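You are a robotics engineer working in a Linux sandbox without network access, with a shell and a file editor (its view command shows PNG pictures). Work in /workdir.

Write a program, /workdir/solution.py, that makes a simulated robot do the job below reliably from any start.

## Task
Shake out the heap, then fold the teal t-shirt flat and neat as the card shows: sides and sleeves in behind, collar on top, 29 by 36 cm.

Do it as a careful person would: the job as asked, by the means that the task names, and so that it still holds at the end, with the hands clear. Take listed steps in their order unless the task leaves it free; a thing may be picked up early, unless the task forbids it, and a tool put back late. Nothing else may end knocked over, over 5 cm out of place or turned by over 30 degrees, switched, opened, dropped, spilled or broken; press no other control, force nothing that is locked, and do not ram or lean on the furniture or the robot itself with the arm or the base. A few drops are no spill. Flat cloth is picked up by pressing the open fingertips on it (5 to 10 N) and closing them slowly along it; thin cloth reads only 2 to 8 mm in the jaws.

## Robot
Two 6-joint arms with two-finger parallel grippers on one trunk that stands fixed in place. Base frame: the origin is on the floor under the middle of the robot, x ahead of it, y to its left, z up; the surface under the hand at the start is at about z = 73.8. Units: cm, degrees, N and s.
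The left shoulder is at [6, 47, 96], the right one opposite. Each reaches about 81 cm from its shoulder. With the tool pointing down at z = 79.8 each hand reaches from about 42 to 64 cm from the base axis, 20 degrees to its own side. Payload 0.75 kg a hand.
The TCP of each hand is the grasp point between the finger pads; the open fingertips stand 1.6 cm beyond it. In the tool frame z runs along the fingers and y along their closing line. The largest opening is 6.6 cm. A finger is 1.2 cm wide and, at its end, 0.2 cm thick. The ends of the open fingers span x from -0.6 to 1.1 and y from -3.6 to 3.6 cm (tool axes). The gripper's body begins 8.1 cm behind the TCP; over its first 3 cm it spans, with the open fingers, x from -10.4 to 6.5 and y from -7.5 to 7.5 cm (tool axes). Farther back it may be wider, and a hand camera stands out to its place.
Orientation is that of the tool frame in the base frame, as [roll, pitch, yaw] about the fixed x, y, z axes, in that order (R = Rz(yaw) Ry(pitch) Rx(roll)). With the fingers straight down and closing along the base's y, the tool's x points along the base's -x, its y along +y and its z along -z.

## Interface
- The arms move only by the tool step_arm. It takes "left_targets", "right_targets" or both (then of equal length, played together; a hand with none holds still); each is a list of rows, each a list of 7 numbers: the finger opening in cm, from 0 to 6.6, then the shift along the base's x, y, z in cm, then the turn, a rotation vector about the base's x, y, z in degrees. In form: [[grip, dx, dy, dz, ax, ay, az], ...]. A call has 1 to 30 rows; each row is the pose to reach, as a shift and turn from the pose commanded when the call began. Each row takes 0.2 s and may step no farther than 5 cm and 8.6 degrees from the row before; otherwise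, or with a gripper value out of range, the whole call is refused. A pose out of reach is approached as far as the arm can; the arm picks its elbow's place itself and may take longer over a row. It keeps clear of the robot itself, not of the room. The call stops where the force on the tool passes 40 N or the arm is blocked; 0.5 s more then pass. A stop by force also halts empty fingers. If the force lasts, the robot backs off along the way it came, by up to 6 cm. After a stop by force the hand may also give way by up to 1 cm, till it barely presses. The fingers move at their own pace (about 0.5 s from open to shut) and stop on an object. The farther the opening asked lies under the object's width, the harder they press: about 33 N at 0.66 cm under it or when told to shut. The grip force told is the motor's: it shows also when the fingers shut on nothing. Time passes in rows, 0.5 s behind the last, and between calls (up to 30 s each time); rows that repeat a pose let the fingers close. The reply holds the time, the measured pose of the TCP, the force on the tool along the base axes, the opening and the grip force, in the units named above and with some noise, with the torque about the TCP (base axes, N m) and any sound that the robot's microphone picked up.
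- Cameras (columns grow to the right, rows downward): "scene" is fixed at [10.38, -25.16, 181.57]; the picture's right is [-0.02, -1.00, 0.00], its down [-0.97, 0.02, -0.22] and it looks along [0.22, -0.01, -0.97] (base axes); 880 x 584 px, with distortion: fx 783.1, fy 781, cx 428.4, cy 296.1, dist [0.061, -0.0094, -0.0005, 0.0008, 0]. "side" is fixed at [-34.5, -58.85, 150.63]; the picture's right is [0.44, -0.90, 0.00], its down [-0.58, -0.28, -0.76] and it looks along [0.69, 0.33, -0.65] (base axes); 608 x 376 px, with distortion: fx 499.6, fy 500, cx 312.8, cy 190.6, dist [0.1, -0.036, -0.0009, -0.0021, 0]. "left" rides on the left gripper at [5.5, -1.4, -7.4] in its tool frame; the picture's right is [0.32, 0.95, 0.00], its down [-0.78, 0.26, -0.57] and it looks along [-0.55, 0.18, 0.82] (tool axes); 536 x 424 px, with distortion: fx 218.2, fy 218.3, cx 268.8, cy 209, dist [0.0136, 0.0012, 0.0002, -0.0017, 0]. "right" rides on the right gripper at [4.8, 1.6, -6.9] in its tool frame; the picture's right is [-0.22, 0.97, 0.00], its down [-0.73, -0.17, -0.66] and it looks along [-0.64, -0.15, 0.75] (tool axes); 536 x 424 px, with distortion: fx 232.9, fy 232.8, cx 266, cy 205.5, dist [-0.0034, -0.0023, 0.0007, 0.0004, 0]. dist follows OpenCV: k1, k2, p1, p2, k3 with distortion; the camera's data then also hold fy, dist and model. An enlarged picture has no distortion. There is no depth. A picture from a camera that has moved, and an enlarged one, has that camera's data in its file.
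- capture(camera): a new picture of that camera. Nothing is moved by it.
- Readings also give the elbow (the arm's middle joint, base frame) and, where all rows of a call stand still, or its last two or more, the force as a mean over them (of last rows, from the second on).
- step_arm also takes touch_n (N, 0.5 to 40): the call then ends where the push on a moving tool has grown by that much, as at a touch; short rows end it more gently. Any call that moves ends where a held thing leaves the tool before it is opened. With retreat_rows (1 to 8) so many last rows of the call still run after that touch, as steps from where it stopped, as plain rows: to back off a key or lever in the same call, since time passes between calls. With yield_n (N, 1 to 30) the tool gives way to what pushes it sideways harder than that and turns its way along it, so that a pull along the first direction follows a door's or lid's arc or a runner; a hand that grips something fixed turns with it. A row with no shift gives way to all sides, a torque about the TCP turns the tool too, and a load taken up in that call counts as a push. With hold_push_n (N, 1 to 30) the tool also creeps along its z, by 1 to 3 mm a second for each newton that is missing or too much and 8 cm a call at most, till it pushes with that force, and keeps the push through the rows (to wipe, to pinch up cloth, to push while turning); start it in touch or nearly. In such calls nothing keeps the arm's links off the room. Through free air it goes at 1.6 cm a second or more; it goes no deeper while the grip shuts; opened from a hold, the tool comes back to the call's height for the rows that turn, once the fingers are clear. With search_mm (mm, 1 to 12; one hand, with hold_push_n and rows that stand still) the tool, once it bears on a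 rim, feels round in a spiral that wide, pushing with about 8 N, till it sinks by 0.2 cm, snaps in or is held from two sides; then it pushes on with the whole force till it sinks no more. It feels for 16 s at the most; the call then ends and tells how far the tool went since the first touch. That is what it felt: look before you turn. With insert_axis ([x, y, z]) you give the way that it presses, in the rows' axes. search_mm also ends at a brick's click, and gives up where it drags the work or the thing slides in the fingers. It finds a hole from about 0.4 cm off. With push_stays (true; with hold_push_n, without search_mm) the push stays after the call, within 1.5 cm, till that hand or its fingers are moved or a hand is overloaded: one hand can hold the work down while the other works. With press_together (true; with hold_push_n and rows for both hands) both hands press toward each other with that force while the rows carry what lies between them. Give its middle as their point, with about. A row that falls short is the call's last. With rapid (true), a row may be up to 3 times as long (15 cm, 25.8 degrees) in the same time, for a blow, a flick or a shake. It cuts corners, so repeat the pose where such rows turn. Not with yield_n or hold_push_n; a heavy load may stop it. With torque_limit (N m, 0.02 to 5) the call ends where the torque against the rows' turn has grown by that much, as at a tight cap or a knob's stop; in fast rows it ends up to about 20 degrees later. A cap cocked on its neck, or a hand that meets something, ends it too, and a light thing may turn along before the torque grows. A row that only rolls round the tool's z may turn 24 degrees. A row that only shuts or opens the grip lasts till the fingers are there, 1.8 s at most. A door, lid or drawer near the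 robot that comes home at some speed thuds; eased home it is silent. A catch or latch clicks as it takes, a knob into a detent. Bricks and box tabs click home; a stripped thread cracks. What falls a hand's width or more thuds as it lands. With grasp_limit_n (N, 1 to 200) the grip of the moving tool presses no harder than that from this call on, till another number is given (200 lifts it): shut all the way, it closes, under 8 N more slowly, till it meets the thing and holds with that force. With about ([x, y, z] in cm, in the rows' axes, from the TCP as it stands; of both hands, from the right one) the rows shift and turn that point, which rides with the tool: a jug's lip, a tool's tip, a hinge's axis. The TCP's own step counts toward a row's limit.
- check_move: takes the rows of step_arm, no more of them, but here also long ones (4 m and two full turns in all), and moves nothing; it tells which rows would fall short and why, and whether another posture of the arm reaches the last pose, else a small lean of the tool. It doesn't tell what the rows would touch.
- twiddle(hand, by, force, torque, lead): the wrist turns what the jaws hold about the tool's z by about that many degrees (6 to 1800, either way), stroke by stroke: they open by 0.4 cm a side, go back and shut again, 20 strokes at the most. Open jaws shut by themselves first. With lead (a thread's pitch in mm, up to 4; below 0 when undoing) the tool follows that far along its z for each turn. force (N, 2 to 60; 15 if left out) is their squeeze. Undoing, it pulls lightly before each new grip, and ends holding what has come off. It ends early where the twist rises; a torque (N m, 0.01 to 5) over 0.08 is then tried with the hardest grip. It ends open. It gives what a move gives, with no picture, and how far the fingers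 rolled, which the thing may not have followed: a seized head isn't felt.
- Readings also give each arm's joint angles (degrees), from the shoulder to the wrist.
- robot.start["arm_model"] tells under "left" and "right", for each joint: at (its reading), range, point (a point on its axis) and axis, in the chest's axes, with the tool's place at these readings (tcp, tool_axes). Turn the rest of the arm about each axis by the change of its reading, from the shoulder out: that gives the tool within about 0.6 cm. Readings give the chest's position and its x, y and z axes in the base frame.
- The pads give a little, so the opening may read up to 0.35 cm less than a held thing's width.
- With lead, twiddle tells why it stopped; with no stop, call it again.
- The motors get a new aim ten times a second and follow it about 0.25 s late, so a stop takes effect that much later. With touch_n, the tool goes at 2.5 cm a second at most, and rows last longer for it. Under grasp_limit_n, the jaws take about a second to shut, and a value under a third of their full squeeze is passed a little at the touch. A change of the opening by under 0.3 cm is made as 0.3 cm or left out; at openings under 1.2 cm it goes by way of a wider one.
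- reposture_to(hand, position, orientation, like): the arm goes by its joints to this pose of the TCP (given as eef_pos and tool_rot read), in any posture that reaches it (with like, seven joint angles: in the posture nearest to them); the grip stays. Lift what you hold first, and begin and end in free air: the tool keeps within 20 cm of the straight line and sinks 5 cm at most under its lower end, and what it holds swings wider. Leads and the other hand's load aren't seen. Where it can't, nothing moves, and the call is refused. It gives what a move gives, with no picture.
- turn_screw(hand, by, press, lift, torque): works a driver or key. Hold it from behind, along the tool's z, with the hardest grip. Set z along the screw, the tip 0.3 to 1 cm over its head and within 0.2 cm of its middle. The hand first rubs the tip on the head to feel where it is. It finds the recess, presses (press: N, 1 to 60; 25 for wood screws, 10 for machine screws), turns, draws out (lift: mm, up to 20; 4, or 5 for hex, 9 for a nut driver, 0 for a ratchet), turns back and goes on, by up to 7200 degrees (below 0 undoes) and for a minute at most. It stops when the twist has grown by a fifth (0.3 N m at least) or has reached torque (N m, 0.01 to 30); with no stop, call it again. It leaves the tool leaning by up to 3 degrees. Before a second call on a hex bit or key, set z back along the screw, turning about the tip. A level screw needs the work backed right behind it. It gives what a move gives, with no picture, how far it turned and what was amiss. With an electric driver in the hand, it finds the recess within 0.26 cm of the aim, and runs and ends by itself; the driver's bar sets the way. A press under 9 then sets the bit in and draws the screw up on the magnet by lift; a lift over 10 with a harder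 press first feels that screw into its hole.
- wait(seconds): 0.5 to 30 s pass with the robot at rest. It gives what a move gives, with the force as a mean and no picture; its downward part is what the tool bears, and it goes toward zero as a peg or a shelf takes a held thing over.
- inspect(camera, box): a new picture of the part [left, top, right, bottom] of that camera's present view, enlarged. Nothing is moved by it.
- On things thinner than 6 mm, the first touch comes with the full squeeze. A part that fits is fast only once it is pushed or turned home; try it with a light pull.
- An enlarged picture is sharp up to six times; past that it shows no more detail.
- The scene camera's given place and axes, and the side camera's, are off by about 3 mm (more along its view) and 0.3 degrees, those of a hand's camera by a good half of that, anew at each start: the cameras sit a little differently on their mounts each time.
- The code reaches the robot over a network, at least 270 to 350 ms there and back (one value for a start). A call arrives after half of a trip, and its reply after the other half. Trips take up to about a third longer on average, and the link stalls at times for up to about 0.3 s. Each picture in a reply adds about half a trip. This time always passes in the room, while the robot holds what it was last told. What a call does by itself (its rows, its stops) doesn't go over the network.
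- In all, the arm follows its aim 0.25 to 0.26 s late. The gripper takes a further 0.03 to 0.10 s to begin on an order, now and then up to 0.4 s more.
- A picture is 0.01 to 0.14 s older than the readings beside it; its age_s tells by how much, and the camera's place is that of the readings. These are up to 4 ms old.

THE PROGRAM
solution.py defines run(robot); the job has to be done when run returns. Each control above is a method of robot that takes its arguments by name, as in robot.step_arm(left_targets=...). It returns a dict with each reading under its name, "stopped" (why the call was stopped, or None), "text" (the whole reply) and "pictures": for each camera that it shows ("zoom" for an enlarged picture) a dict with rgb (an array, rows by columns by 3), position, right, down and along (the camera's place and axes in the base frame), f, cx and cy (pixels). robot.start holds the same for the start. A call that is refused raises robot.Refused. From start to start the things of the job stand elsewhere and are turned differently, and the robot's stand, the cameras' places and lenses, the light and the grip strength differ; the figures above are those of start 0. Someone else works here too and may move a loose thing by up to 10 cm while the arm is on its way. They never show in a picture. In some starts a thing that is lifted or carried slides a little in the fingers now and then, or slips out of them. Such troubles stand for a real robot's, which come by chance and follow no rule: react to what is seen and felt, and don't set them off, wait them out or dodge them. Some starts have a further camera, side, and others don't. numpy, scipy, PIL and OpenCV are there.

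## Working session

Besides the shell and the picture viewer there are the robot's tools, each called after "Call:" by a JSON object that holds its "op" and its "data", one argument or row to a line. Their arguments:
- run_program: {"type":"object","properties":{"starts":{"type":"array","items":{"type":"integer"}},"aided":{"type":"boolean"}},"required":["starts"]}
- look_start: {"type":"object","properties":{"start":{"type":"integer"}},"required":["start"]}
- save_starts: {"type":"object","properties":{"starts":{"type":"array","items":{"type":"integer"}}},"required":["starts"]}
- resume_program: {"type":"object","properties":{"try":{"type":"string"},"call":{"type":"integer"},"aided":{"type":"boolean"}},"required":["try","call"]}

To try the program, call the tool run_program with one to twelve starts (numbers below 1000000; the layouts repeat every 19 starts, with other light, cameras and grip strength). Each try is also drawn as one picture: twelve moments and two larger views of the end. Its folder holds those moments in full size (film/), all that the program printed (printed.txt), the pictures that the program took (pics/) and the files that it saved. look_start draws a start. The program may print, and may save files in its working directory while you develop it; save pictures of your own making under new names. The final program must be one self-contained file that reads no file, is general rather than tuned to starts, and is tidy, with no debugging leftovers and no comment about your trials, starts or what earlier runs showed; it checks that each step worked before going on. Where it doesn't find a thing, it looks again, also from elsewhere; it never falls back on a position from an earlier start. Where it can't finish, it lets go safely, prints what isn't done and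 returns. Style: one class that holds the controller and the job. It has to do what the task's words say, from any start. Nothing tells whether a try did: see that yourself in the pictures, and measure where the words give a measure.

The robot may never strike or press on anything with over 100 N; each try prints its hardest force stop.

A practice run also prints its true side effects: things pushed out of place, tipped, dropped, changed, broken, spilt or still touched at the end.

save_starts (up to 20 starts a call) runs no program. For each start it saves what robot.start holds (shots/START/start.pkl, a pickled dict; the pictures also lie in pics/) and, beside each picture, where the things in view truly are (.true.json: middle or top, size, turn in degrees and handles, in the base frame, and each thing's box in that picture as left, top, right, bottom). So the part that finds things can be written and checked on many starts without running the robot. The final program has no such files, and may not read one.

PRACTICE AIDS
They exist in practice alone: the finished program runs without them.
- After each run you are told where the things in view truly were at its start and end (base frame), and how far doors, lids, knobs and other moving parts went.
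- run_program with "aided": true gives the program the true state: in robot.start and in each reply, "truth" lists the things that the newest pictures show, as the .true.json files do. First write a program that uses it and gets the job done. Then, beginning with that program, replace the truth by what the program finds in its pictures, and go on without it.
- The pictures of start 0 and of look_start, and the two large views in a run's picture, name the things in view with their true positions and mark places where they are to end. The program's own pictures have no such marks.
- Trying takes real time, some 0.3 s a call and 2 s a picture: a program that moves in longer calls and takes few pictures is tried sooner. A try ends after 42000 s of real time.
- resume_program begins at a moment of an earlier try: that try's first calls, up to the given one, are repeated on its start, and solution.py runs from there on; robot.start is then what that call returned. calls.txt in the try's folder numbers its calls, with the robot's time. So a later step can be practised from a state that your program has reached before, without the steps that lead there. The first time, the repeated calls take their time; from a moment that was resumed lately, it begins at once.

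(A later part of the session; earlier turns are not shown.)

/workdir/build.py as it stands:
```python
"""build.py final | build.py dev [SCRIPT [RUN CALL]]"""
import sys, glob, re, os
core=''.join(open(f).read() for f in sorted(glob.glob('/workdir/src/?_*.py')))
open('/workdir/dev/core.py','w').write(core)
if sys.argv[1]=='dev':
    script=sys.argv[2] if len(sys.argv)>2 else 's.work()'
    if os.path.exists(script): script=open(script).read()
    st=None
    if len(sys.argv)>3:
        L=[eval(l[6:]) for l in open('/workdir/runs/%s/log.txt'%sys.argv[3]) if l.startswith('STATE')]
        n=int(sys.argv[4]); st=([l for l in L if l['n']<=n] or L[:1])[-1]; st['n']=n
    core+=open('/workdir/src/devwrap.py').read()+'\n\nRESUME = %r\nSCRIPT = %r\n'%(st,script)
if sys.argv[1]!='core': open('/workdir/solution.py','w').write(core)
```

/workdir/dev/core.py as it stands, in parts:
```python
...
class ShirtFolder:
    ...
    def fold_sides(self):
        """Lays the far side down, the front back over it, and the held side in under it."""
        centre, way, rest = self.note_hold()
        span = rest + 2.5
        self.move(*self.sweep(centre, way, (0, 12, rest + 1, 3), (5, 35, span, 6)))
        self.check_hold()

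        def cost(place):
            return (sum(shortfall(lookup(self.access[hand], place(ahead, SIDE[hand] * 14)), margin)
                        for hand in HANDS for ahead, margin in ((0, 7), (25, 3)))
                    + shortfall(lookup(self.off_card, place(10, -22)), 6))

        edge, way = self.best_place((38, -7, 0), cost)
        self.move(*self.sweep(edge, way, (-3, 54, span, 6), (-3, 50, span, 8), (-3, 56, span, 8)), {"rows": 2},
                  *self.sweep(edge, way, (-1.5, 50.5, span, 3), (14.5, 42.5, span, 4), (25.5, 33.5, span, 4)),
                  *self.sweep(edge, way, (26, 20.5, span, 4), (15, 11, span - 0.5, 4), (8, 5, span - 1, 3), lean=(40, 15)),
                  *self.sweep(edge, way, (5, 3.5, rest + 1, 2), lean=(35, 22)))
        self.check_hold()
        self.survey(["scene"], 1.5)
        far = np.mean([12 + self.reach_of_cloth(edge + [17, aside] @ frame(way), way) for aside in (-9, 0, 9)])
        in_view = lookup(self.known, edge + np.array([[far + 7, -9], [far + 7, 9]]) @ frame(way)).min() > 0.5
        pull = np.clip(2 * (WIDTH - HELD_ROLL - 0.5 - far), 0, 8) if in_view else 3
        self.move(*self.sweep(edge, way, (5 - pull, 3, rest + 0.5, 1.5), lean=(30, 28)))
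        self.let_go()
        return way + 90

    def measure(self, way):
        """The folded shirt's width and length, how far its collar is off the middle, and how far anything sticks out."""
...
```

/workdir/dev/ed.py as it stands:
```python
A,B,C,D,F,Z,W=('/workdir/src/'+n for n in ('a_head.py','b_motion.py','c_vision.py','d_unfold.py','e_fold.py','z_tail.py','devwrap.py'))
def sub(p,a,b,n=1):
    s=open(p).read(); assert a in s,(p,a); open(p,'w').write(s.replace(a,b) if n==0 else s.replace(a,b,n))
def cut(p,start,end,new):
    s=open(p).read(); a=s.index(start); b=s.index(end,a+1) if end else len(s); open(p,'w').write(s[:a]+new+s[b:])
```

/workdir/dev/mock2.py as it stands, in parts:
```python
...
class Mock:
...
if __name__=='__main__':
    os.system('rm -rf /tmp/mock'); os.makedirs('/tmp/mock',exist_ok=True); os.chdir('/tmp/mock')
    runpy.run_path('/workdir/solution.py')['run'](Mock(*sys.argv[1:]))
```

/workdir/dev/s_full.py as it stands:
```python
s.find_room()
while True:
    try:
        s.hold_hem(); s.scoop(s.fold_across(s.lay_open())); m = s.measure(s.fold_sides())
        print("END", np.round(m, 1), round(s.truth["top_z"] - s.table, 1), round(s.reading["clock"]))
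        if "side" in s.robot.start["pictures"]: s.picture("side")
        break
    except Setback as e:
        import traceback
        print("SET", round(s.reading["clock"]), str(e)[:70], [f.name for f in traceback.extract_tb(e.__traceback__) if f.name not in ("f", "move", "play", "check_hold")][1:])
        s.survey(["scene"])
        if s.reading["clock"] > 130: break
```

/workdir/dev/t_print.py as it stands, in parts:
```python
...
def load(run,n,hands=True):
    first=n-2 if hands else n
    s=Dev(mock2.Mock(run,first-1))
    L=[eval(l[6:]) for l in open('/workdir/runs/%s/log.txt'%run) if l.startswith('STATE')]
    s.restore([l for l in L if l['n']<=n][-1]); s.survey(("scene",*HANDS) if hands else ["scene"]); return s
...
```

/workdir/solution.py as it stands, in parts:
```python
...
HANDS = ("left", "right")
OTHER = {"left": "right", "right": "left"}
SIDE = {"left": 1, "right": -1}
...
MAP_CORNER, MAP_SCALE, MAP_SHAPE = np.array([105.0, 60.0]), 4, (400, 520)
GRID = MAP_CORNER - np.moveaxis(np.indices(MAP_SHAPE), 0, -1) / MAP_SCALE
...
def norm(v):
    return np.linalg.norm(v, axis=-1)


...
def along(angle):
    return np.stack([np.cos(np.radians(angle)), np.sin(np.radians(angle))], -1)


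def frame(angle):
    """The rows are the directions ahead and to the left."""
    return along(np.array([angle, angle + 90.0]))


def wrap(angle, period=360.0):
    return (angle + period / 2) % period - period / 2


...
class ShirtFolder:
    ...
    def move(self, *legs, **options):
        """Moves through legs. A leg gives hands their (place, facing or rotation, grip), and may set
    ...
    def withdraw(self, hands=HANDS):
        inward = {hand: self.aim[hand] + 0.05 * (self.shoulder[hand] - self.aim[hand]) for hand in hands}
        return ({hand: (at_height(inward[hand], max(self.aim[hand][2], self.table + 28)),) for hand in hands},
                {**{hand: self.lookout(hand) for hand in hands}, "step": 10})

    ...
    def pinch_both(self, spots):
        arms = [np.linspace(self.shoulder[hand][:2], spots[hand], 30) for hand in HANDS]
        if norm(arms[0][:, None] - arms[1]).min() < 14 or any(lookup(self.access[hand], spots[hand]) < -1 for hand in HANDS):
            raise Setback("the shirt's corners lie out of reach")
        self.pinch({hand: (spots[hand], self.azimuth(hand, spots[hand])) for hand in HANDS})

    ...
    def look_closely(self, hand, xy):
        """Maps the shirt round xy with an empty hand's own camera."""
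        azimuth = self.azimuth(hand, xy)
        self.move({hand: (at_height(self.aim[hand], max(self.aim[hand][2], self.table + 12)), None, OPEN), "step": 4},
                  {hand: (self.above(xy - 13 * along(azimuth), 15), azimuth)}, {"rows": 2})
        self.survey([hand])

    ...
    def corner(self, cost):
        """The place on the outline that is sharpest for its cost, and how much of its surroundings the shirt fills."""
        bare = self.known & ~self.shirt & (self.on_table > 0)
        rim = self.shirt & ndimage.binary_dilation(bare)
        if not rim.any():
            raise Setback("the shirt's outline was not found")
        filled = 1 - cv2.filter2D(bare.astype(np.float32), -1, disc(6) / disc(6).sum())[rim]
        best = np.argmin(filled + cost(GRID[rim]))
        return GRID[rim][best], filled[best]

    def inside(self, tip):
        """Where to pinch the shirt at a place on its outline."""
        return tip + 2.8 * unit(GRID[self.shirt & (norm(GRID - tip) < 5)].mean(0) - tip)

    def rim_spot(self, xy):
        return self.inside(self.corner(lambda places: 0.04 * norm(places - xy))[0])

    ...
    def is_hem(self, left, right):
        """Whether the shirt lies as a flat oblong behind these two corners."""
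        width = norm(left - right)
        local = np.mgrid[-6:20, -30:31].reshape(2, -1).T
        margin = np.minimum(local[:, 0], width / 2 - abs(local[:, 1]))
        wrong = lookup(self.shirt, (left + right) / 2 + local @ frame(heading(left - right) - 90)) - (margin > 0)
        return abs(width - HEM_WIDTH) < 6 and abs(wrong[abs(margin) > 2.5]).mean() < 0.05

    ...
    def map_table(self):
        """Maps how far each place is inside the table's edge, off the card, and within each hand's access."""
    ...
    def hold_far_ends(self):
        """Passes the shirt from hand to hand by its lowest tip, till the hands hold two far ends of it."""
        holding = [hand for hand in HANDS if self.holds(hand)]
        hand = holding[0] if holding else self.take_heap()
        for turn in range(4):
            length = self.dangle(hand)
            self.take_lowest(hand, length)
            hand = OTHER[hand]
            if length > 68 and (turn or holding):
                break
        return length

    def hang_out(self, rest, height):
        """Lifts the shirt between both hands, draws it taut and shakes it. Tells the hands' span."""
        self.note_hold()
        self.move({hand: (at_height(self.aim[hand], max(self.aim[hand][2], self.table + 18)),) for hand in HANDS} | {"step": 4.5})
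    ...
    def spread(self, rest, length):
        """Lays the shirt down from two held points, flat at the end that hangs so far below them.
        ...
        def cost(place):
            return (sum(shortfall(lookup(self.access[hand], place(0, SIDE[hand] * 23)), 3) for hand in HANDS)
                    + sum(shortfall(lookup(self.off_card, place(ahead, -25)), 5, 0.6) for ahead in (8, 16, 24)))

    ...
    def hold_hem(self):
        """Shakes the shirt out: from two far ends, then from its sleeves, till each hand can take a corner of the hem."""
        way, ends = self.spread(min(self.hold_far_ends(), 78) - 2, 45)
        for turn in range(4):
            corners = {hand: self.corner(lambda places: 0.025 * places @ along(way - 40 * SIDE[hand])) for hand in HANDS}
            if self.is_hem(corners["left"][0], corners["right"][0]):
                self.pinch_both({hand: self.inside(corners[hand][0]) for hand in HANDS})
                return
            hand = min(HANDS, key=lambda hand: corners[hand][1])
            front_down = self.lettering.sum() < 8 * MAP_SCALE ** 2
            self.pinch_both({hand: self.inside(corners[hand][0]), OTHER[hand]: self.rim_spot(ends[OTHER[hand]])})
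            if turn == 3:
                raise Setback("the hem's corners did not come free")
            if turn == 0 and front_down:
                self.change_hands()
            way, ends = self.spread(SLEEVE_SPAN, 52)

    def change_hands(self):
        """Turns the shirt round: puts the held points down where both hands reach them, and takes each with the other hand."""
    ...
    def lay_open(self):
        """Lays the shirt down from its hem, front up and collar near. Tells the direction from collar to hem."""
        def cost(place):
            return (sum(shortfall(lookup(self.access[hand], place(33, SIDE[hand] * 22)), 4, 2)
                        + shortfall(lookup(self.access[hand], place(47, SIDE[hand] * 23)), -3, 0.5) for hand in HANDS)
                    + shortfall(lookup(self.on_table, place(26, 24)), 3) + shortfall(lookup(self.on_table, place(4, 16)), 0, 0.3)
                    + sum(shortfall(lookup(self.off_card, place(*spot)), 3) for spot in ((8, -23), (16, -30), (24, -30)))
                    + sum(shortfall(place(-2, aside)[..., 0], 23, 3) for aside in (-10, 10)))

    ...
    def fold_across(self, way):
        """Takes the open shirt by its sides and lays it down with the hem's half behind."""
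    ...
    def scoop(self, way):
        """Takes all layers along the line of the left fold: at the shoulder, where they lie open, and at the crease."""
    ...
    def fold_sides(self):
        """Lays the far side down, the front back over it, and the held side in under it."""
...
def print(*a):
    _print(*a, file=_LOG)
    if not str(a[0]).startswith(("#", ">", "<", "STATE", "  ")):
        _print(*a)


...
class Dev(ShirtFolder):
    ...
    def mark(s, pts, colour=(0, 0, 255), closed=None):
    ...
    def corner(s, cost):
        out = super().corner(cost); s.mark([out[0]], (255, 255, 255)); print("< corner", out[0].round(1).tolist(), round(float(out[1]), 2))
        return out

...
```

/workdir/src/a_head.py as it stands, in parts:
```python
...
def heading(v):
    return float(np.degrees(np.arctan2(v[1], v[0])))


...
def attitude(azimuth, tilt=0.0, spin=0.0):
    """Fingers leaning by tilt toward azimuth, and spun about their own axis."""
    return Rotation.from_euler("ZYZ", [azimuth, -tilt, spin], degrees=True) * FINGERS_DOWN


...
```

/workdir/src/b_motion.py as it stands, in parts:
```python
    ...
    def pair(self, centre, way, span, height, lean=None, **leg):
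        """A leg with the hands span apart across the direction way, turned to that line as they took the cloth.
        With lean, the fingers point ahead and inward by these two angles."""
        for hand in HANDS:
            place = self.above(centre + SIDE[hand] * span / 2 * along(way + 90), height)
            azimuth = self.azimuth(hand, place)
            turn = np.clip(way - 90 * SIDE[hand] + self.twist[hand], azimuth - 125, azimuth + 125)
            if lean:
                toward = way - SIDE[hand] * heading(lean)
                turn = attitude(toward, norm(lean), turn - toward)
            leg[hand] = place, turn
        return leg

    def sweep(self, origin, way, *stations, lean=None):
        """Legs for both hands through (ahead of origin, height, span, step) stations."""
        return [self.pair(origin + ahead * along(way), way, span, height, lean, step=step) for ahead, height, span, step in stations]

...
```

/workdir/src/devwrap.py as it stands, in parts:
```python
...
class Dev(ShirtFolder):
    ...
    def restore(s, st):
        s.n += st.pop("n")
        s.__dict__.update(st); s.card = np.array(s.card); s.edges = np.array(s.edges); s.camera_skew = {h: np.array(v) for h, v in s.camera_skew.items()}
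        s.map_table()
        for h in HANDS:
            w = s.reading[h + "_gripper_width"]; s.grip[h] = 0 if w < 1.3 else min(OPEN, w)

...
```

View /workdir/view/a.png

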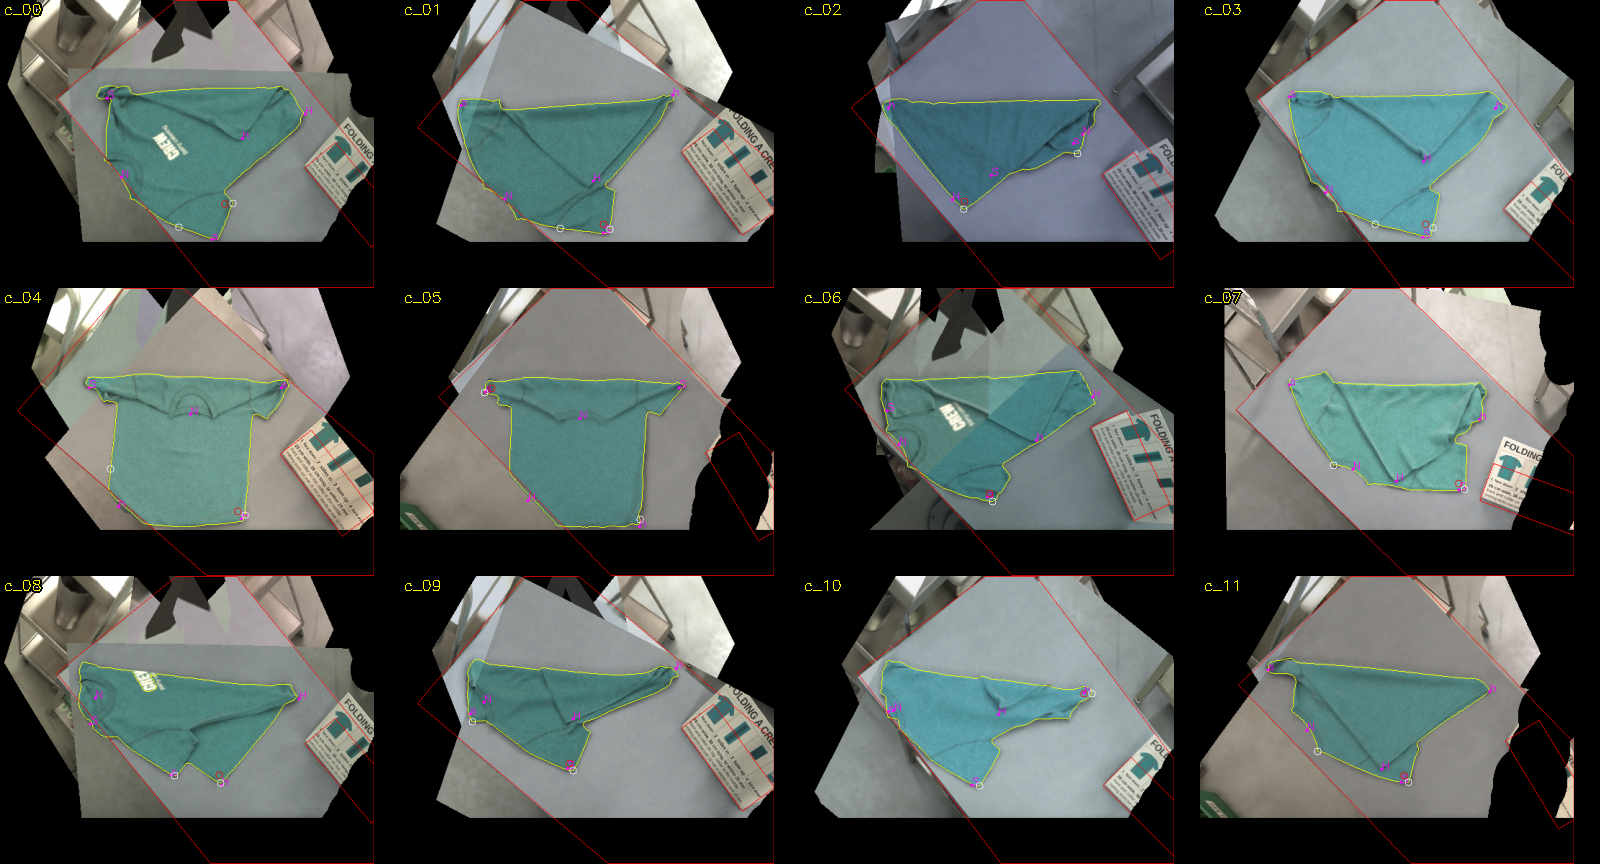

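```bash
cd /workdir && cat > /tmp/p.py <<'E'
import sys; sys.path.insert(0,'/workdir/dev')
from ed import *
cut(D,'        for turn in range(4):\n            corners','            if turn == 3:','''        for turn in range(4):
            low = min(end @ along(way) for end in ends.values()) - 12
            left, right, tip = (self.corner(lambda places: pull * places @ along(way + aside) + (places @ along(way) > low))
                                for pull, aside in ((0.025, -40), (0.025, 40), (0.01, 0)))
            if self.is_hem(left, right):
                self.pinch_both({"left": self.inside(left), "right": self.inside(right)})
                return
            hand = min(HANDS, key=lambda hand: norm(ends[hand] - tip))
            front_down = self.lettering.sum() < 5 * MAP_SCALE ** 2
            self.pinch_both({hand: self.inside(tip), OTHER[hand]: self.rim_spot(ends[OTHER[hand]])})
''')
sub(C,'''sharpest for its cost, and how much of its surroundings the shirt fills."""''','''the sharpest for its cost."""''')
sub(C,'''        best = np.argmin(filled + cost(GRID[rim]))
        return GRID[rim][best], filled[best]
''','''        return GRID[rim][np.argmin(filled + cost(GRID[rim]))]
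''')
sub(C,'norm(places - xy))[0])','norm(places - xy)))')
sub(W,'s.mark([out[0]], (255, 255, 255)); print("< corner", out[0].round(1).tolist(), round(float(out[1]), 2))','s.mark([out], (255, 255, 255)); print("< corner", out.round(1).tolist())')
E
python3 /tmp/p.py && python3 build.py dev dev/s_full.py && cat > dev/t_dry.py <<'E'
import sys,glob,os,time,runpy; sys.path.insert(0,'/workdir/dev')
import mock2, numpy as np
os.makedirs('/tmp/mock',exist_ok=True); os.chdir('/tmp/mock'); os.system('rm -f *')
G=runpy.run_path('/workdir/solution.py'); globals().update({k:v for k,v in G.items() if k[0]!='_' and k!='print'})
ROOMS={1:((47,-2),(53.6,-35,35)),13:((40,-.5),(44.3,-44.4,35)),15:((37,0),(32.3,-45,45)),5:((49,.5),(43.6,-36.9,44)),9:((46,-1),(31.8,-36.9,68.6)),35:((43,1.5),(56.8,-40,26)),0:((39,2),(47,-46,40))}
for k,(edge,card) in ROOMS.items():
    class T(Dev):
        def best_place(s,*a):
            s.bp=super().best_place(*a); out.append((s.bp[0].tolist(),float(s.bp[1]))); return s.bp
        def survey(s,*a,**k): s.shirt=s.known=np.ones(MAP_SHAPE,bool)
        def rim_spot(s,xy): return xy-[0,2]
        def offset_seen(s,hand,xy): return np.zeros(2)
        def find_print(s,way):
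            s.k+=1
            return None if s.k==1 else (s.bp[0]+(19 if s.k<4 else -16)*along(s.bp[1]),s.bp[1])
        def reach_of_cloth(s,start,way):
            d=abs(wrap(way-s.bp[1])); return (16.5 if s.k<5 else 12) if d<10 else 17 if d>170 else 24
    out=[]; s=T(mock2.Mock('0')); s.k=0; p0=[18,0]+edge[1]*along(edge[0]-90); s.edges,s.card=[np.append(p0+d,edge[0]-a) for d,a in ((0,0),(67*along(edge[0]),90),(68*along(edge[0]-90),180))],np.array(card); s.map_table(); s.move(*s.withdraw())
    s.look_closely('right',np.array([40,10.])); s.move(*s.withdraw()); s.look_closely('left',np.array([31,-12.])); s.move(*s.withdraw())
    s.pinch_both({'left':np.array([70,33.]),'right':np.array([40,-20.])})
    way,ends=s.spread(72,45); out.append([e.tolist() for e in ends.values()])
    s.pinch_both({'left':np.array([40,5.]),'right':ends['right']})
    s.change_hands(); s.spread(69,52)
    s.pinch_both({h:s.bp[0]+[2,21.5*SIDE[h]]@frame(s.bp[1]) for h in HANDS})
    s.scoop(s.fold_across(s.lay_open())); s.k+=1; s.fold_sides()
    print(k,out,round(s.reading['clock']))
E
python3 dev/t_dry.py 2>&1 | cut -c1-260 | head -60
```

```text
   MOCK short right 28 [ 52.5 -21.3  84.8] [ 31.  25. 109. -62.   7.  89.]
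   MOCK short right 29 [ 50.8 -21.3  83.3] [ 32.  26. 113. -97.   7. 126.]
   MOCK short right 0 [ 49.  -21.3  81.8] [  34.   26.  117. -122.    9.  152.]
   MOCK short right 1 [ 47.2 -21.3  80.3] [  36.   27.  120. -135.   12.  166.]
   MOCK short right 2 [ 45.5 -21.3  78.8] [  37.   28.  123. -142.   16.  175.]
   MOCK short right 3 [ 44.  -21.2  78. ] [  37.   28.  126. -159.   16. -167.]
   MOCK short right 4 [ 42.5 -21.1  77.3] [  36.   28.  128. -176.   17. -149.]
   MOCK short left 0 [40.5  7.2 76.8] [-52.  36. 109. 130.   9. 178.]
   MOCK short right 0 [ 41.5 -20.9  76.8] [  33.   28.  129.  155.   19. -122.]
   MOCK short left 0 [40.5  7.3 76.8] [-52.  36. 109. 131.   9. 177.]
   MOCK short left 1 [40.5  7.4 76.8] [-52.  36. 109. 131.   9. 177.]
   MOCK short left 2 [40.5  7.5 76.8] [-51.  36. 109. 132.   9. 176.]
   MOCK short right 0 [ 41.5 -21.   76.8] [  32.   28.  129.  155.   19. -122.]
   MOCK short right 1 [ 41.5 -21.1  76.8] [  32.   28.  129.  154.   20. -122.]
   MOCK short right 2 [ 41.5 -21.2  76.8] [  32.   28.  129.  154.   20. -121.]
   MOCK short right 3 [ 41.5 -21.7  77.6] [ 33.  25. 124.  86.   6. -52.]
1 [([37.0, -5.0], -4.0), [[70.25, 28.25], [69.5, -26.25]], ([37.0, -5.0], -4.0), ([26.0, -5.0], 6.0), ([63.0, 0.0], 20.0), ([37.0, -7.0], 2.0)] 270
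   MOCK short right 28 [ 54.5 -22.1  84.8] [ 27.  27. 106.  -7.   4.  30.]
   MOCK short right 29 [ 52.7 -22.3  83.3] [ 28.  27. 110. -88.   1. 112.]
   MOCK short right 0 [ 51.  -22.4  81.8] [  29.   27.  114. -154.    5.  179.]
   MOCK short right 1 [ 49.2 -22.5  80.3] [  31.   28.  118. -161.    9. -173.]
   MOCK short right 2 [ 47.5 -22.6  78.8] [  32.   29.  122. -164.   13. -170.]
   MOCK short right 3 [ 46.  -22.7  78. ] [  31.   28.  124.  177.   14. -150.]
   MOCK short right 4 [ 44.5 -22.7  77.3] [  30.   29.  126.  161.   17. -134.]
   MOCK short right 0 [ 43.4 -22.5  76.8] [  27.   29.  126.  134.   20. -109.]
   MOCK short right 0 [ 43.5 -22.6  76.8] [  27.   29.  126.  134.   20. -109.]
   MOCK short right 1 [ 43.5 -22.7  76.8] [  26.   29.  126.  134.   20. -109.]
   MOCK short right 2 [ 43.5 -22.8  76.8] [  26.   29.  127.  134.   21. -108.]
13 [([38.0, -10.0], -6.0), [[69.0, 24.25], [64.5, -41.25]], ([38.0, -10.0], -6.0), ([27.0, -10.0], 8.0), ([65.0, -4.0], 20.0), ([38.0, -9.0], 6.0)] 268
   MOCK short right 28 [ 54.9 -23.6  84.8] [ 25.  27. 107.  34.   5. -14.]
   MOCK short right 29 [ 53.2 -23.7  83.3] [ 25.  27. 111.  96.   2. -76.]
   MOCK short right 0 [ 51.4 -23.9  81.8] [  26.   27.  115.  162.    5. -141.]
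   MOCK short right 1 [ 49.7 -24.1  80.3] [  27.   27.  119.  175.    9. -153.]
   MOCK short right 2 [ 47.9 -24.3  78.8] [  28.   28.  123.  180.   13. -157.]
   MOCK short right 3 [ 46.4 -24.4  78.1] [  27.   28.  125.  162.   15. -140.]
   MOCK short right 4 [ 44.9 -24.5  77.3] [  26.   28.  127.  149.   18. -127.]
   MOCK short right 0 [ 43.9 -24.3  76.8] [  23.   29.  127.  125.   22. -105.]
   MOCK short right 0 [ 43.9 -24.4  76.8] [  23.   29.  127.  125.   22. -105.]
   MOCK short right 1 [ 43.9 -24.5  76.8] [  22.   29.  127.  125.   22. -105.]
   MOCK short right 2 [ 44.  -24.6  76.8] [  22.   29.  127.  125.   23. -105.]
15 [([39.0, -12.0], -4.0), [[68.25, 22.25], [66.25, -41.25]], ([39.0, -12.0], -4.0), ([27.0, -10.0], 8.0), ([65.0, -4.0], 20.0), ([38.0, -11.0], 8.0)] 269
   MOCK short right 28 [ 52.5 -21.3  84.8] [ 31.  25. 109. -62.   7.  90.]
   MOCK short right 29 [ 50.8 -21.3  83.3] [ 32.  26. 113. -97.   7. 127.]
   MOCK short right 0 [ 49.  -21.3  81.8] [  34.   26.  117. -122.    9.  153.]
   MOCK short right 1 [ 47.2 -21.3  80.3] [  36.   27.  120. -135.   12.  167.]
   MOCK short right 2 [ 45.5 -21.3  78.8] [  37.   28.  123. -142.   16.  176.]
   MOCK short right 3 [ 44.  -21.2  78.1] [  37.   28.  126. -159.   16. -166.]
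   MOCK short right 4 [ 42.5 -21.1  77.3] [  36.   28.  128. -176.   17. -149.]
   MOCK short left 0 [40.5  7.2 76.8] [-52.  36. 109. 130.   9. 175.]
   MOCK short right 0 [ 41.5 -20.9  76.8] [  33.   28.  129.  155.   19. -121.]
   MOCK short left 0 [40.5  7.3 76.8] [-52.  36. 109. 131.   9. 175.]
   MOCK short left 1 [40.5  7.4 76.8] [-52.  36. 109. 131.   9. 174.]
   MOCK short left 2 [40.5  7.5 76.8] [-51.  36. 109. 132.   9. 173.]
   MOCK short right 0 [ 41.5 -21.   76.8] [  32.   28.  129.  155.   19. -121.]
   MOCK short right 1 [ 41.5 -21.1  76.8] [  32.   28.  129.  154.   20. -121.]
   MOCK short right 2 [ 41.5 -21.2  76.8] [  32.   28.  129.  154.   20. -121.]
   MOCK short right 3 [ 41.5 -21.7  77.6] [ 33.  25. 124.  86.   6. -51.]
5 [([38.0, -7.0], -2.0), [[70.0, 27.25], [70.0, -35.25]], ([38.0, -7.0], -2.0), ([27.0, -9.0], 8.0), ([64.0, -3.0], 18.0), ([37.0, -7.0], 2.0)] 268
   MOCK short right 28 [ 52.5 -21.3  84.8] [ 31.  25. 109. -62.   7.  90.]
   MOCK short right 29 [ 50.8 -21.3  83.3] [ 32.  26. 113. -97.   7. 126.]
```

```bash
cd /workdir && python3 - <<'E'
import pickle
for n in (65,69,72):
    rd=pickle.load(open('runs/032_start0/cap_%03d_scene.pkl'%n,'rb'))[0]
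    print([ (rd[h+'_joint angles'],rd[h+'_tool_rot']) for h in ('left','right')])
st=pickle.load(open('shots/0/start.pkl','rb'))
m=st['arm_model']['right']
print(m if not isinstance(m,dict) else {k:(v if k!='joints' else [j['range'] for j in v]) for k,v in m.items()})
E
```

```text
[([43.1, 44.2, 0.0, 50.7, -25.0, 47.3, 63.9], [-156.8, 38.4, -161.8]), ([18.8, 33.2, 0.0, 71.2, 23.7, 36.2, -5.1], [154.9, 37.0, -178.9])]
[([62.5, 42.7, 0.0, 88.0, -61.7, 37.0, 119.4], [-162.3, 39.3, -164.0]), ([26.1, 25.5, 0.0, 126.7, 161.7, 14.7, -144.4], [160.6, 38.0, -176.8])]
[([63.9, 39.7, 0.0, 101.6, -80.5, 20.2, 147.1], [-151.2, 28.7, -162.8]), ([19.9, 25.5, 0.0, 134.7, 122.7, 26.6, -108.5], [148.5, 27.2, -178.1])]
{'at': [26.86, -4.85, 0.0, 97.83, -0.1, 87.87, 26.73], 'range': [[-175.0, 175.0], [-104.0, 70.0], [0.0, 0.0], [2.0, 178.0], [-175.0, 175.0], [-105.0, 126.0], [-175.0, 175.0]], 'point': [[6.0, -47.0, -4.81], [6.0, -47.0, 0.0], [6.0, -47.0, 0.0], [9.03, -45.47, 30.4], [26.85, -36.44, 29.36], [35.76, -31.93, 28.84], [35.63, -32.02, 18.36]], 'axis': [[0.0, 0.0, 1.0], [-0.4518, 0.8921, 0.0], [0.0, 0.0, 0.0], [-0.4518, 0.8921, 0.0], [0.8909, 0.4512, -0.052], [-0.4519, 0.8921, -0.0017], [-0.0125, -0.0083, -0.9999]], 'slides': [False, False, False, False, False, False, False], 'tcp': [35.52, -32.1, 8.87], 'tool_axes': [[-0.9999, -0.0015, 0.0117], [-0.0016, 1.0, -0.0083], [-0.0117, -0.0083, -0.9999]]}
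```

```bash
cd /workdir && cat > /tmp/p.py <<'E'
import sys; sys.path.insert(0,'/workdir/dev')
from ed import *
sub(B,'With lean, the fingers point ahead and inward by these two angles."""','With lean, the fingers point ahead by that angle, but never straight along the forearm."""')
sub(B,'''                toward = way - SIDE[hand] * heading(lean)
                turn = attitude(toward, norm(lean), turn - toward)
''','''                toward = azimuth + SIDE[hand] * max(SIDE[hand] * (way - azimuth), 34)
                turn = attitude(toward, lean, turn - toward)
''')
sub(F,'lean=(40, 15)','lean=40'); sub(F,'lean=(35, 22)','lean=37'); sub(F,'lean=(30, 28)','lean=33')
E
python3 /tmp/p.py && python3 build.py dev dev/s_full.py && python3 dev/t_dry.py 2>&1 | cut -c1-260 | head -40
```

```text
1 [([37.0, -5.0], -4.0), [[70.25, 28.25], [69.5, -26.25]], ([37.0, -5.0], -4.0), ([26.0, -5.0], 6.0), ([63.0, 0.0], 20.0), ([37.0, -7.0], 2.0)] 270
   MOCK short left 24 [62.3  8.7 94.3] None
13 [([38.0, -10.0], -6.0), [[69.0, 24.25], [64.5, -41.25]], ([38.0, -10.0], -6.0), ([27.0, -10.0], 8.0), ([65.0, -4.0], 20.0), ([38.0, -9.0], 6.0)] 267
   MOCK short left 24 [61.7  7.5 94.3] None
15 [([39.0, -12.0], -4.0), [[68.25, 22.25], [66.25, -41.25]], ([39.0, -12.0], -4.0), ([27.0, -10.0], 8.0), ([65.0, -4.0], 20.0), ([38.0, -11.0], 8.0)] 268
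5 [([38.0, -7.0], -2.0), [[70.0, 27.25], [70.0, -35.25]], ([38.0, -7.0], -2.0), ([27.0, -9.0], 8.0), ([64.0, -3.0], 18.0), ([37.0, -7.0], 2.0)] 268
9 [([39.0, -4.0], -6.0), [[70.5, 29.0], [66.75, -37.25]], ([39.0, -4.0], -6.0), ([27.0, -10.0], 8.0), ([64.0, -3.0], 20.0), ([37.0, -7.0], 2.0)] 268
   MOCK short left 24 [61.7  7.5 94.3] None
35 [([40.0, -9.0], -6.0), [[69.25, 25.0], [71.0, -31.0]], ([40.0, -9.0], -6.0), ([27.0, -10.0], 8.0), ([64.0, -3.0], 20.0), ([38.0, -11.0], 8.0)] 270
   MOCK short left 23 [60.9  6.3 97.6] None
   MOCK short left 24 [61.   6.3 94.3] None
0 [([40.0, -12.0], -6.0), [[68.25, 22.25], [66.25, -43.25]], ([40.0, -12.0], -6.0), ([27.0, -10.0], 8.0), ([65.0, -4.0], 20.0), ([38.0, -13.0], 10.0)] 268
```

```bash
cd /workdir && cat > /tmp/p.py <<'E'
import sys; sys.path.insert(0,'/workdir/dev')
from ed import *
sub(F,'''(25.5, 33.5, span, 4)),
                  *self.sweep(edge, way, (26, 20.5, span, 4), (15''','''(25.5, 33.5, span, 4), (26, 20.5, span, 4)),
                  *self.sweep(edge, way, (15''')
E
python3 /tmp/p.py && python3 build.py dev dev/s_full.py && python3 dev/t_dry.py 2>&1 | cut -c1-100 | head -20; python3 dev/mock2.py 028_start0 2>&1 | tail -5;  cat > /tmp/t.py <<'E'
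exec(open('/workdir/dev/t_print.py').read().split("if __name__")[0])
for run,n in (('032_start0',76),('031_start0',72)):
    s=Dev(mock2.Mock(run,n-3)); L=[eval(l[6:]) for l in open('/workdir/runs/%s/log.txt'%run) if l.startswith('STATE')]; s.restore(L[-1]); print(s.measure(100))
E
python3 /tmp/t.py
```

```text
1 [([37.0, -5.0], -4.0), [[70.25, 28.25], [69.5, -26.25]], ([37.0, -5.0], -4.0), ([26.0, -5.0], 6.0)
13 [([38.0, -10.0], -6.0), [[69.0, 24.25], [64.5, -41.25]], ([38.0, -10.0], -6.0), ([27.0, -10.0], 8
15 [([39.0, -12.0], -4.0), [[68.25, 22.25], [66.25, -41.25]], ([39.0, -12.0], -4.0), ([27.0, -10.0],
5 [([38.0, -7.0], -2.0), [[70.0, 27.25], [70.0, -35.25]], ([38.0, -7.0], -2.0), ([27.0, -9.0], 8.0),
9 [([39.0, -4.0], -6.0), [[70.5, 29.0], [66.75, -37.25]], ([39.0, -4.0], -6.0), ([27.0, -10.0], 8.0)
35 [([40.0, -9.0], -6.0), [[69.25, 25.0], [71.0, -31.0]], ([40.0, -9.0], -6.0), ([27.0, -10.0], 8.0)
0 [([40.0, -12.0], -6.0), [[68.25, 22.25], [66.25, -43.25]], ([40.0, -12.0], -6.0), ([27.0, -10.0], 
   MOCK short left 10 [ 38.5 -17.6  75.6] [-67.  75.  30.  22.  37. -33.]
   MOCK short left 0 [ 38.3 -17.1  77.3] [-67.  70.  36.  23.  36. -34.]
   MOCK short left 1 [ 38.5 -17.6  79. ] [-67.  71.  32.  21.  39. -32.]
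SET 130 the shirt's corners lie out of reach ['hold_hem', 'pinch_both']
SET 217 the shirt's corners lie out of reach ['hold_hem', 'pinch_both']
(np.float64(36.17370187908622), np.float64(37.216773481137366), np.float64(-0.42499999999999893), np.float64(1.0422794180148465))
(np.float64(38.454778792877974), np.float64(35.23560068934778), np.float64(2.200000000000001), np.float64(2.0595080917829627))
```

Call:
{"op": "run_program", "data": {
  "starts": [0,1,2,3,5,7,9,12,13,15,35,37],
  "aided": true
}}

```text
start 0: the program ran to its end; ended at 213 s after 113 calls; force stops 0; side effects: crew shirt is still touched; picture: runs/033_start0/film.png
truly, at the start (base frame, cm): teal t-shirt middle [35.5, -13.3, 78.2], its own corners (two of the hem, then the upper outer ends) [[42.1, -20.0, 74.2], [33.3, -13.7, 74.0], [50.2, -11.4, 75.0], [35.3, -22.4, 74.0]], the middle of its top edge [30.8, -2.9, 74.3], 12% lying open; folding card middle [37.9, -62.9, 83.7], turned -141.0 degrees
truly, at the end (base frame, cm): teal t-shirt middle [66.2, -8.8, 75.3], its own corners (two of the hem, then the upper outer ends) [[50.4, 11.8, 74.0], [40.3, -31.1, 74.7], [71.6, -38.3, 74.2], [65.7, 7.8, 77.6]], the middle of its top edge [64.3, -4.2, 74.4], 52% lying open; folding card middle [37.9, -62.9, 83.7], turned -141.0 degrees
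SET 212 the right hand has no cloth in it ['hold_hem', 'pinch_both', 'pinch']

start 1: the program ran to its end; ended at 133 s after 77 calls; force stops 5, the hardest at 40 N; side effects: crew shirt is still touched; picture: runs/033_start1/film.png
truly, at the start (base frame, cm): teal t-shirt middle [34.7, -4.2, 79.2], its own corners (two of the hem, then the upper outer ends) [[31.3, 4.3, 74.0], [31.9, 1.3, 73.9], [24.9, -1.8, 76.4], [26.2, -2.0, 73.9]], the middle of its top edge [36.2, -6.9, 82.5], 10% lying open
truly, at the end (base frame, cm): teal t-shirt middle [43.1, 14.1, 87.2], its own corners (two of the hem, then the upper outer ends) [[37.3, 5.3, 85.7], [38.2, 10.5, 118.8], [38.5, 19.7, 75.6], [38.4, 17.2, 73.9]], the middle of its top edge [56.7, 15.9, 74.3], 13% lying open
SET 109 the right hand has no cloth in it ['hold_hem', 'hold_far_ends', 'take_lowest', 'pinch']
SET 115 stopped in row 15 (right hand): the force on the tool passed its limit ['hold_hem', 'hold_far_ends', 'dangle']
SET 119 stopped in row 6 (right hand): the force on the tool passed its limit  ['hold_hem', 'hold_far_ends', 'dangle']
SET 123 stopped in row 9 (right hand): the force on the tool passed its limit  ['hold_hem', 'hold_far_ends', 'dangle']
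SET 128 stopped in row 7 (right hand): the force on the tool passed its limit  ['hold_hem', 'hold_far_ends', 'dangle']
SET 132 stopped in row 10 (right hand): the force on the tool passed its limit ['hold_hem', 'hold_far_ends', 'dangle']

start 2: the program ran to its end; ended at 144 s after 74 calls; force stops 0; side effects: crew shirt is still touched; picture: runs/033_start2/film.png
truly, at the start (base frame, cm): teal t-shirt middle [36.4, -10.8, 77.9], its own corners (two of the hem, then the upper outer ends) [[43.5, -17.0, 73.9], [34.3, -11.4, 73.7], [51.0, -7.8, 74.7], [37.0, -20.0, 73.6]], the middle of its top edge [31.0, -0.8, 74.0], 12% lying open; folding card middle [38.1, -54.3, 83.3], turned -147.0 degrees
truly, at the end (base frame, cm): teal t-shirt middle [45.6, -16.5, 76.5], its own corners (two of the hem, then the upper outer ends) [[42.6, -16.1, 74.2], [47.5, -8.4, 73.6], [25.1, -12.7, 73.6], [37.7, -16.4, 73.6]], the middle of its top edge [29.2, -16.1, 74.9], 20% lying open; folding card middle [38.1, -54.3, 83.3], turned -147.0 degrees
SET 42 the shirt's tip was not found ['hold_hem', 'hold_far_ends', 'take_lowest']
SET 59 the shirt's tip was not found ['hold_hem', 'hold_far_ends', 'take_lowest']
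SET 75 the shirt's tip was not found ['hold_hem', 'hold_far_ends', 'take_lowest']
SET 92 the shirt's tip was not found ['hold_hem', 'hold_far_ends', 'take_lowest']
SET 109 the shirt's tip was not found ['hold_hem', 'hold_far_ends', 'take_lowest']
SET 126 the shirt's tip was not found ['hold_hem', 'hold_far_ends', 'take_lowest']
SET 142 the shirt's tip was not found ['hold_hem', 'hold_far_ends', 'take_lowest']

start 3: the program ran to its end; ended at 355 s after 165 calls; force stops 0; side effects: none; picture: runs/033_start3/film.png
truly, at the start (base frame, cm): teal t-shirt middle [38.3, -3.2, 77.8], its own corners (two of the hem, then the upper outer ends) [[31.3, 3.0, 73.8], [40.4, -2.7, 73.5], [23.7, -6.1, 74.5], [37.9, 5.9, 73.5]], the middle of its top edge [43.6, -13.3, 73.8], 12% lying open; folding card middle [36.0, -61.6, 83.2], turned -149.0 degrees
truly, at the end (base frame, cm): teal t-shirt middle [49.1, -8.5, 75.0], its own corners (two of the hem, then the upper outer ends) [[47.8, -20.8, 73.8], [49.0, -17.6, 74.2], [46.0, -8.1, 74.1], [52.0, -15.1, 73.5]], the middle of its top edge [43.1, -24.4, 74.0], 29% lying open; folding card middle [36.0, -61.6, 83.2], turned -149.0 degrees
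END [30.1 36.5 -2.   0.2] 4.8 352

start 5: the program ran to its end; ended at 477 s after 192 calls; force stops 0; side effects: none; picture: runs/033_start5/film.png
truly, at the start (base frame, cm): teal t-shirt middle [39.4, -5.8, 79.4], its own corners (two of the hem, then the upper outer ends) [[43.0, -14.2, 74.2], [42.3, -11.2, 74.2], [49.2, -7.9, 76.6], [47.9, -7.7, 74.1]], the middle of its top edge [37.8, -3.1, 82.8], 10% lying open; folding card middle [36.3, -55.1, 83.8], turned -136.0 degrees
truly, at the end (base frame, cm): teal t-shirt middle [55.5, -6.9, 75.8], its own corners (two of the hem, then the upper outer ends) [[53.9, -13.2, 74.2], [51.2, -14.0, 74.8], [56.4, -11.8, 75.1], [53.2, -7.3, 74.1]], the middle of its top edge [54.2, -25.6, 75.0], 29% lying open; folding card middle [36.3, -55.1, 83.8], turned -136.0 degrees
END [29.9 36.9 -0.6  0.6] 5.4 474

start 7: the program ran to its end; ended at 523 s after 233 calls; force stops 0; side effects: none; picture: runs/033_start7/film.png
truly, at the start (base frame, cm): teal t-shirt middle [35.7, -4.6, 79.5], its own corners (two of the hem, then the upper outer ends) [[32.8, 4.1, 74.3], [33.2, 1.0, 74.3], [26.1, -1.7, 76.7], [27.4, -1.9, 74.2]], the middle of its top edge [37.0, -7.4, 82.9], 10% lying open
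truly, at the end (base frame, cm): teal t-shirt middle [51.6, -7.9, 76.0], its own corners (two of the hem, then the upper outer ends) [[46.2, -17.7, 74.3], [42.1, -24.3, 74.8], [50.3, -12.8, 74.7], [51.4, -7.3, 74.2]], the middle of its top edge [50.5, -25.9, 74.8], 27% lying open; folding card middle [41.0, -55.3, 83.9], turned -135.0 degrees
SET 99 the shirt's corners lie out of reach ['hold_hem', 'pinch_both']
END [27.9 35.9 -1.5  1. ] 5.5 520

start 9: the program ran to its end; ended at 327 s after 152 calls; force stops 0; side effects: none; picture: runs/033_start9/film.png
truly, at the start (base frame, cm): teal t-shirt middle [34.4, -8.9, 77.6], its own corners (two of the hem, then the upper outer ends) [[41.6, -14.9, 73.6], [32.3, -9.5, 73.4], [48.9, -5.5, 74.4], [35.1, -18.0, 73.3]], the middle of its top edge [28.8, 1.1, 73.7], 12% lying open; folding card middle [32.5, -56.7, 83.0], turned -112.0 degrees
truly, at the end (base frame, cm): teal t-shirt middle [46.0, 0.5, 75.0], its own corners (two of the hem, then the upper outer ends) [[32.6, -1.7, 74.3], [42.7, 8.5, 74.0], [48.2, -3.2, 74.0], [43.1, -9.5, 73.3]], the middle of its top edge [42.9, -21.2, 73.4], 27% lying open; folding card middle [32.5, -56.7, 83.0], turned -112.0 degrees
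END [29.1 35.7  0.3  0.6] 6.2 324

start 12: the program ran to its end; ended at 287 s after 140 calls; force stops 0; side effects: none; picture: runs/033_start12/film.png
truly, at the start (base frame, cm): teal t-shirt middle [37.6, -0.5, 79.1], its own corners (two of the hem, then the upper outer ends) [[29.9, 4.9, 75.1], [39.6, 0.2, 74.9], [23.4, -5.0, 75.9], [36.1, 8.5, 74.9]], the middle of its top edge [44.0, -10.0, 75.2], 12% lying open
truly, at the end (base frame, cm): teal t-shirt middle [45.9, -5.7, 76.1], its own corners (two of the hem, then the upper outer ends) [[51.9, -26.7, 74.9], [44.1, -22.7, 74.9], [43.3, -5.3, 75.2], [40.2, -8.0, 74.9]], the middle of its top edge [44.9, -20.9, 76.3], 28% lying open; folding card middle [43.3, -54.5, 84.6], turned -144.0 degrees
END [27.1 36.1 -0.2  0.2] 3.8 285

start 13: the program ran to its end; ended at 289 s after 135 calls; force stops 0; side effects: crew shirt is still touched; picture: runs/033_start13/film.png
truly, at the start (base frame, cm): teal t-shirt middle [34.3, -8.3, 78.5], its own corners (two of the hem, then the upper outer ends) [[31.8, 0.6, 73.3], [32.1, -2.5, 73.3], [24.8, -4.8, 75.7], [26.1, -5.1, 73.2]], the middle of its top edge [35.5, -11.1, 81.9], 10% lying open
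truly, at the end (base frame, cm): teal t-shirt middle [70.6, -14.1, 74.3], its own corners (two of the hem, then the upper outer ends) [[68.6, 25.5, 73.5], [63.7, -7.6, 74.5], [65.3, -40.6, 75.8], [50.2, 1.1, 75.4]], the middle of its top edge [62.0, -35.4, 73.5], 42% lying open; folding card middle [34.5, -60.7, 82.9], turned -146.0 degrees
SET 288 the hem's corners did not come free ['hold_hem']

start 15: the program ran to its end; ended at 386 s after 187 calls; force stops 0; side effects: none; picture: runs/033_start15/film.png
truly, at the start (base frame, cm): teal t-shirt middle [36.5, -8.0, 78.5], its own corners (two of the hem, then the upper outer ends) [[30.1, -1.2, 74.5], [38.7, -7.7, 74.3], [21.7, -9.6, 75.3], [36.9, 1.1, 74.2]], the middle of its top edge [40.8, -18.6, 74.6], 12% lying open
truly, at the end (base frame, cm): teal t-shirt middle [47.8, -7.8, 75.5], its own corners (two of the hem, then the upper outer ends) [[50.2, -20.9, 74.3], [50.4, -17.8, 74.5], [50.2, -11.6, 74.8], [46.0, -12.8, 74.2]], the middle of its top edge [48.9, -24.4, 74.5], 28% lying open
SET 88 the left hand has no cloth in it ['hold_hem', 'hold_far_ends', 'take_lowest', 'pinch']
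END [30.7 33.8 -0.3  0.5] 4.2 384

start 35: the program ran to its end; ended at 185 s after 87 calls; force stops 0; side effects: none; picture: runs/033_start35/film.png
truly, at the start (base frame, cm): teal t-shirt middle [38.8, -6.5, 77.5], its own corners (two of the hem, then the upper outer ends) [[31.6, -0.4, 73.5], [40.9, -5.9, 73.3], [24.2, -9.6, 74.3], [38.2, 2.6, 73.2]], the middle of its top edge [44.3, -16.5, 73.6], 12% lying open; folding card middle [43.4, -54.9, 82.9], turned -156.0 degrees
truly, at the end (base frame, cm): teal t-shirt middle [72.0, -11.5, 74.5], its own corners (two of the hem, then the upper outer ends) [[69.8, -3.9, 73.3], [68.9, 24.1, 73.3], [50.9, -0.2, 73.2], [71.8, -34.3, 76.5]], the middle of its top edge [64.7, -34.4, 73.3], 40% lying open; folding card middle [43.4, -54.9, 82.9], turned -156.0 degrees
SET 182 the shirt's corners lie out of reach ['hold_hem', 'pinch_both']

start 37: the program ran to its end; ended at 148 s after 73 calls; force stops 0; side effects: crew shirt is still touched; picture: runs/033_start37/film.png
truly, at the start (base frame, cm): teal t-shirt middle [38.6, -6.7, 77.7], its own corners (two of the hem, then the upper outer ends) [[32.0, 0.0, 73.7], [40.8, -6.3, 73.5], [23.9, -8.6, 74.5], [38.8, 2.4, 73.4]], the middle of its top edge [43.2, -17.1, 73.8], 12% lying open
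truly, at the end (base frame, cm): teal t-shirt middle [40.9, -15.0, 75.6], its own corners (two of the hem, then the upper outer ends) [[26.8, -18.9, 74.8], [61.4, -21.0, 74.0], [54.8, -2.7, 75.6], [25.5, -1.0, 74.7]], the middle of its top edge [34.3, -20.5, 78.8], 22% lying open
SET 148 stopped in row 6 (right hand): the held thing left the tool; the comma ['hold_hem', 'change_hands', 'pinch_both', 'pinch', 'shut', 'shut']
```

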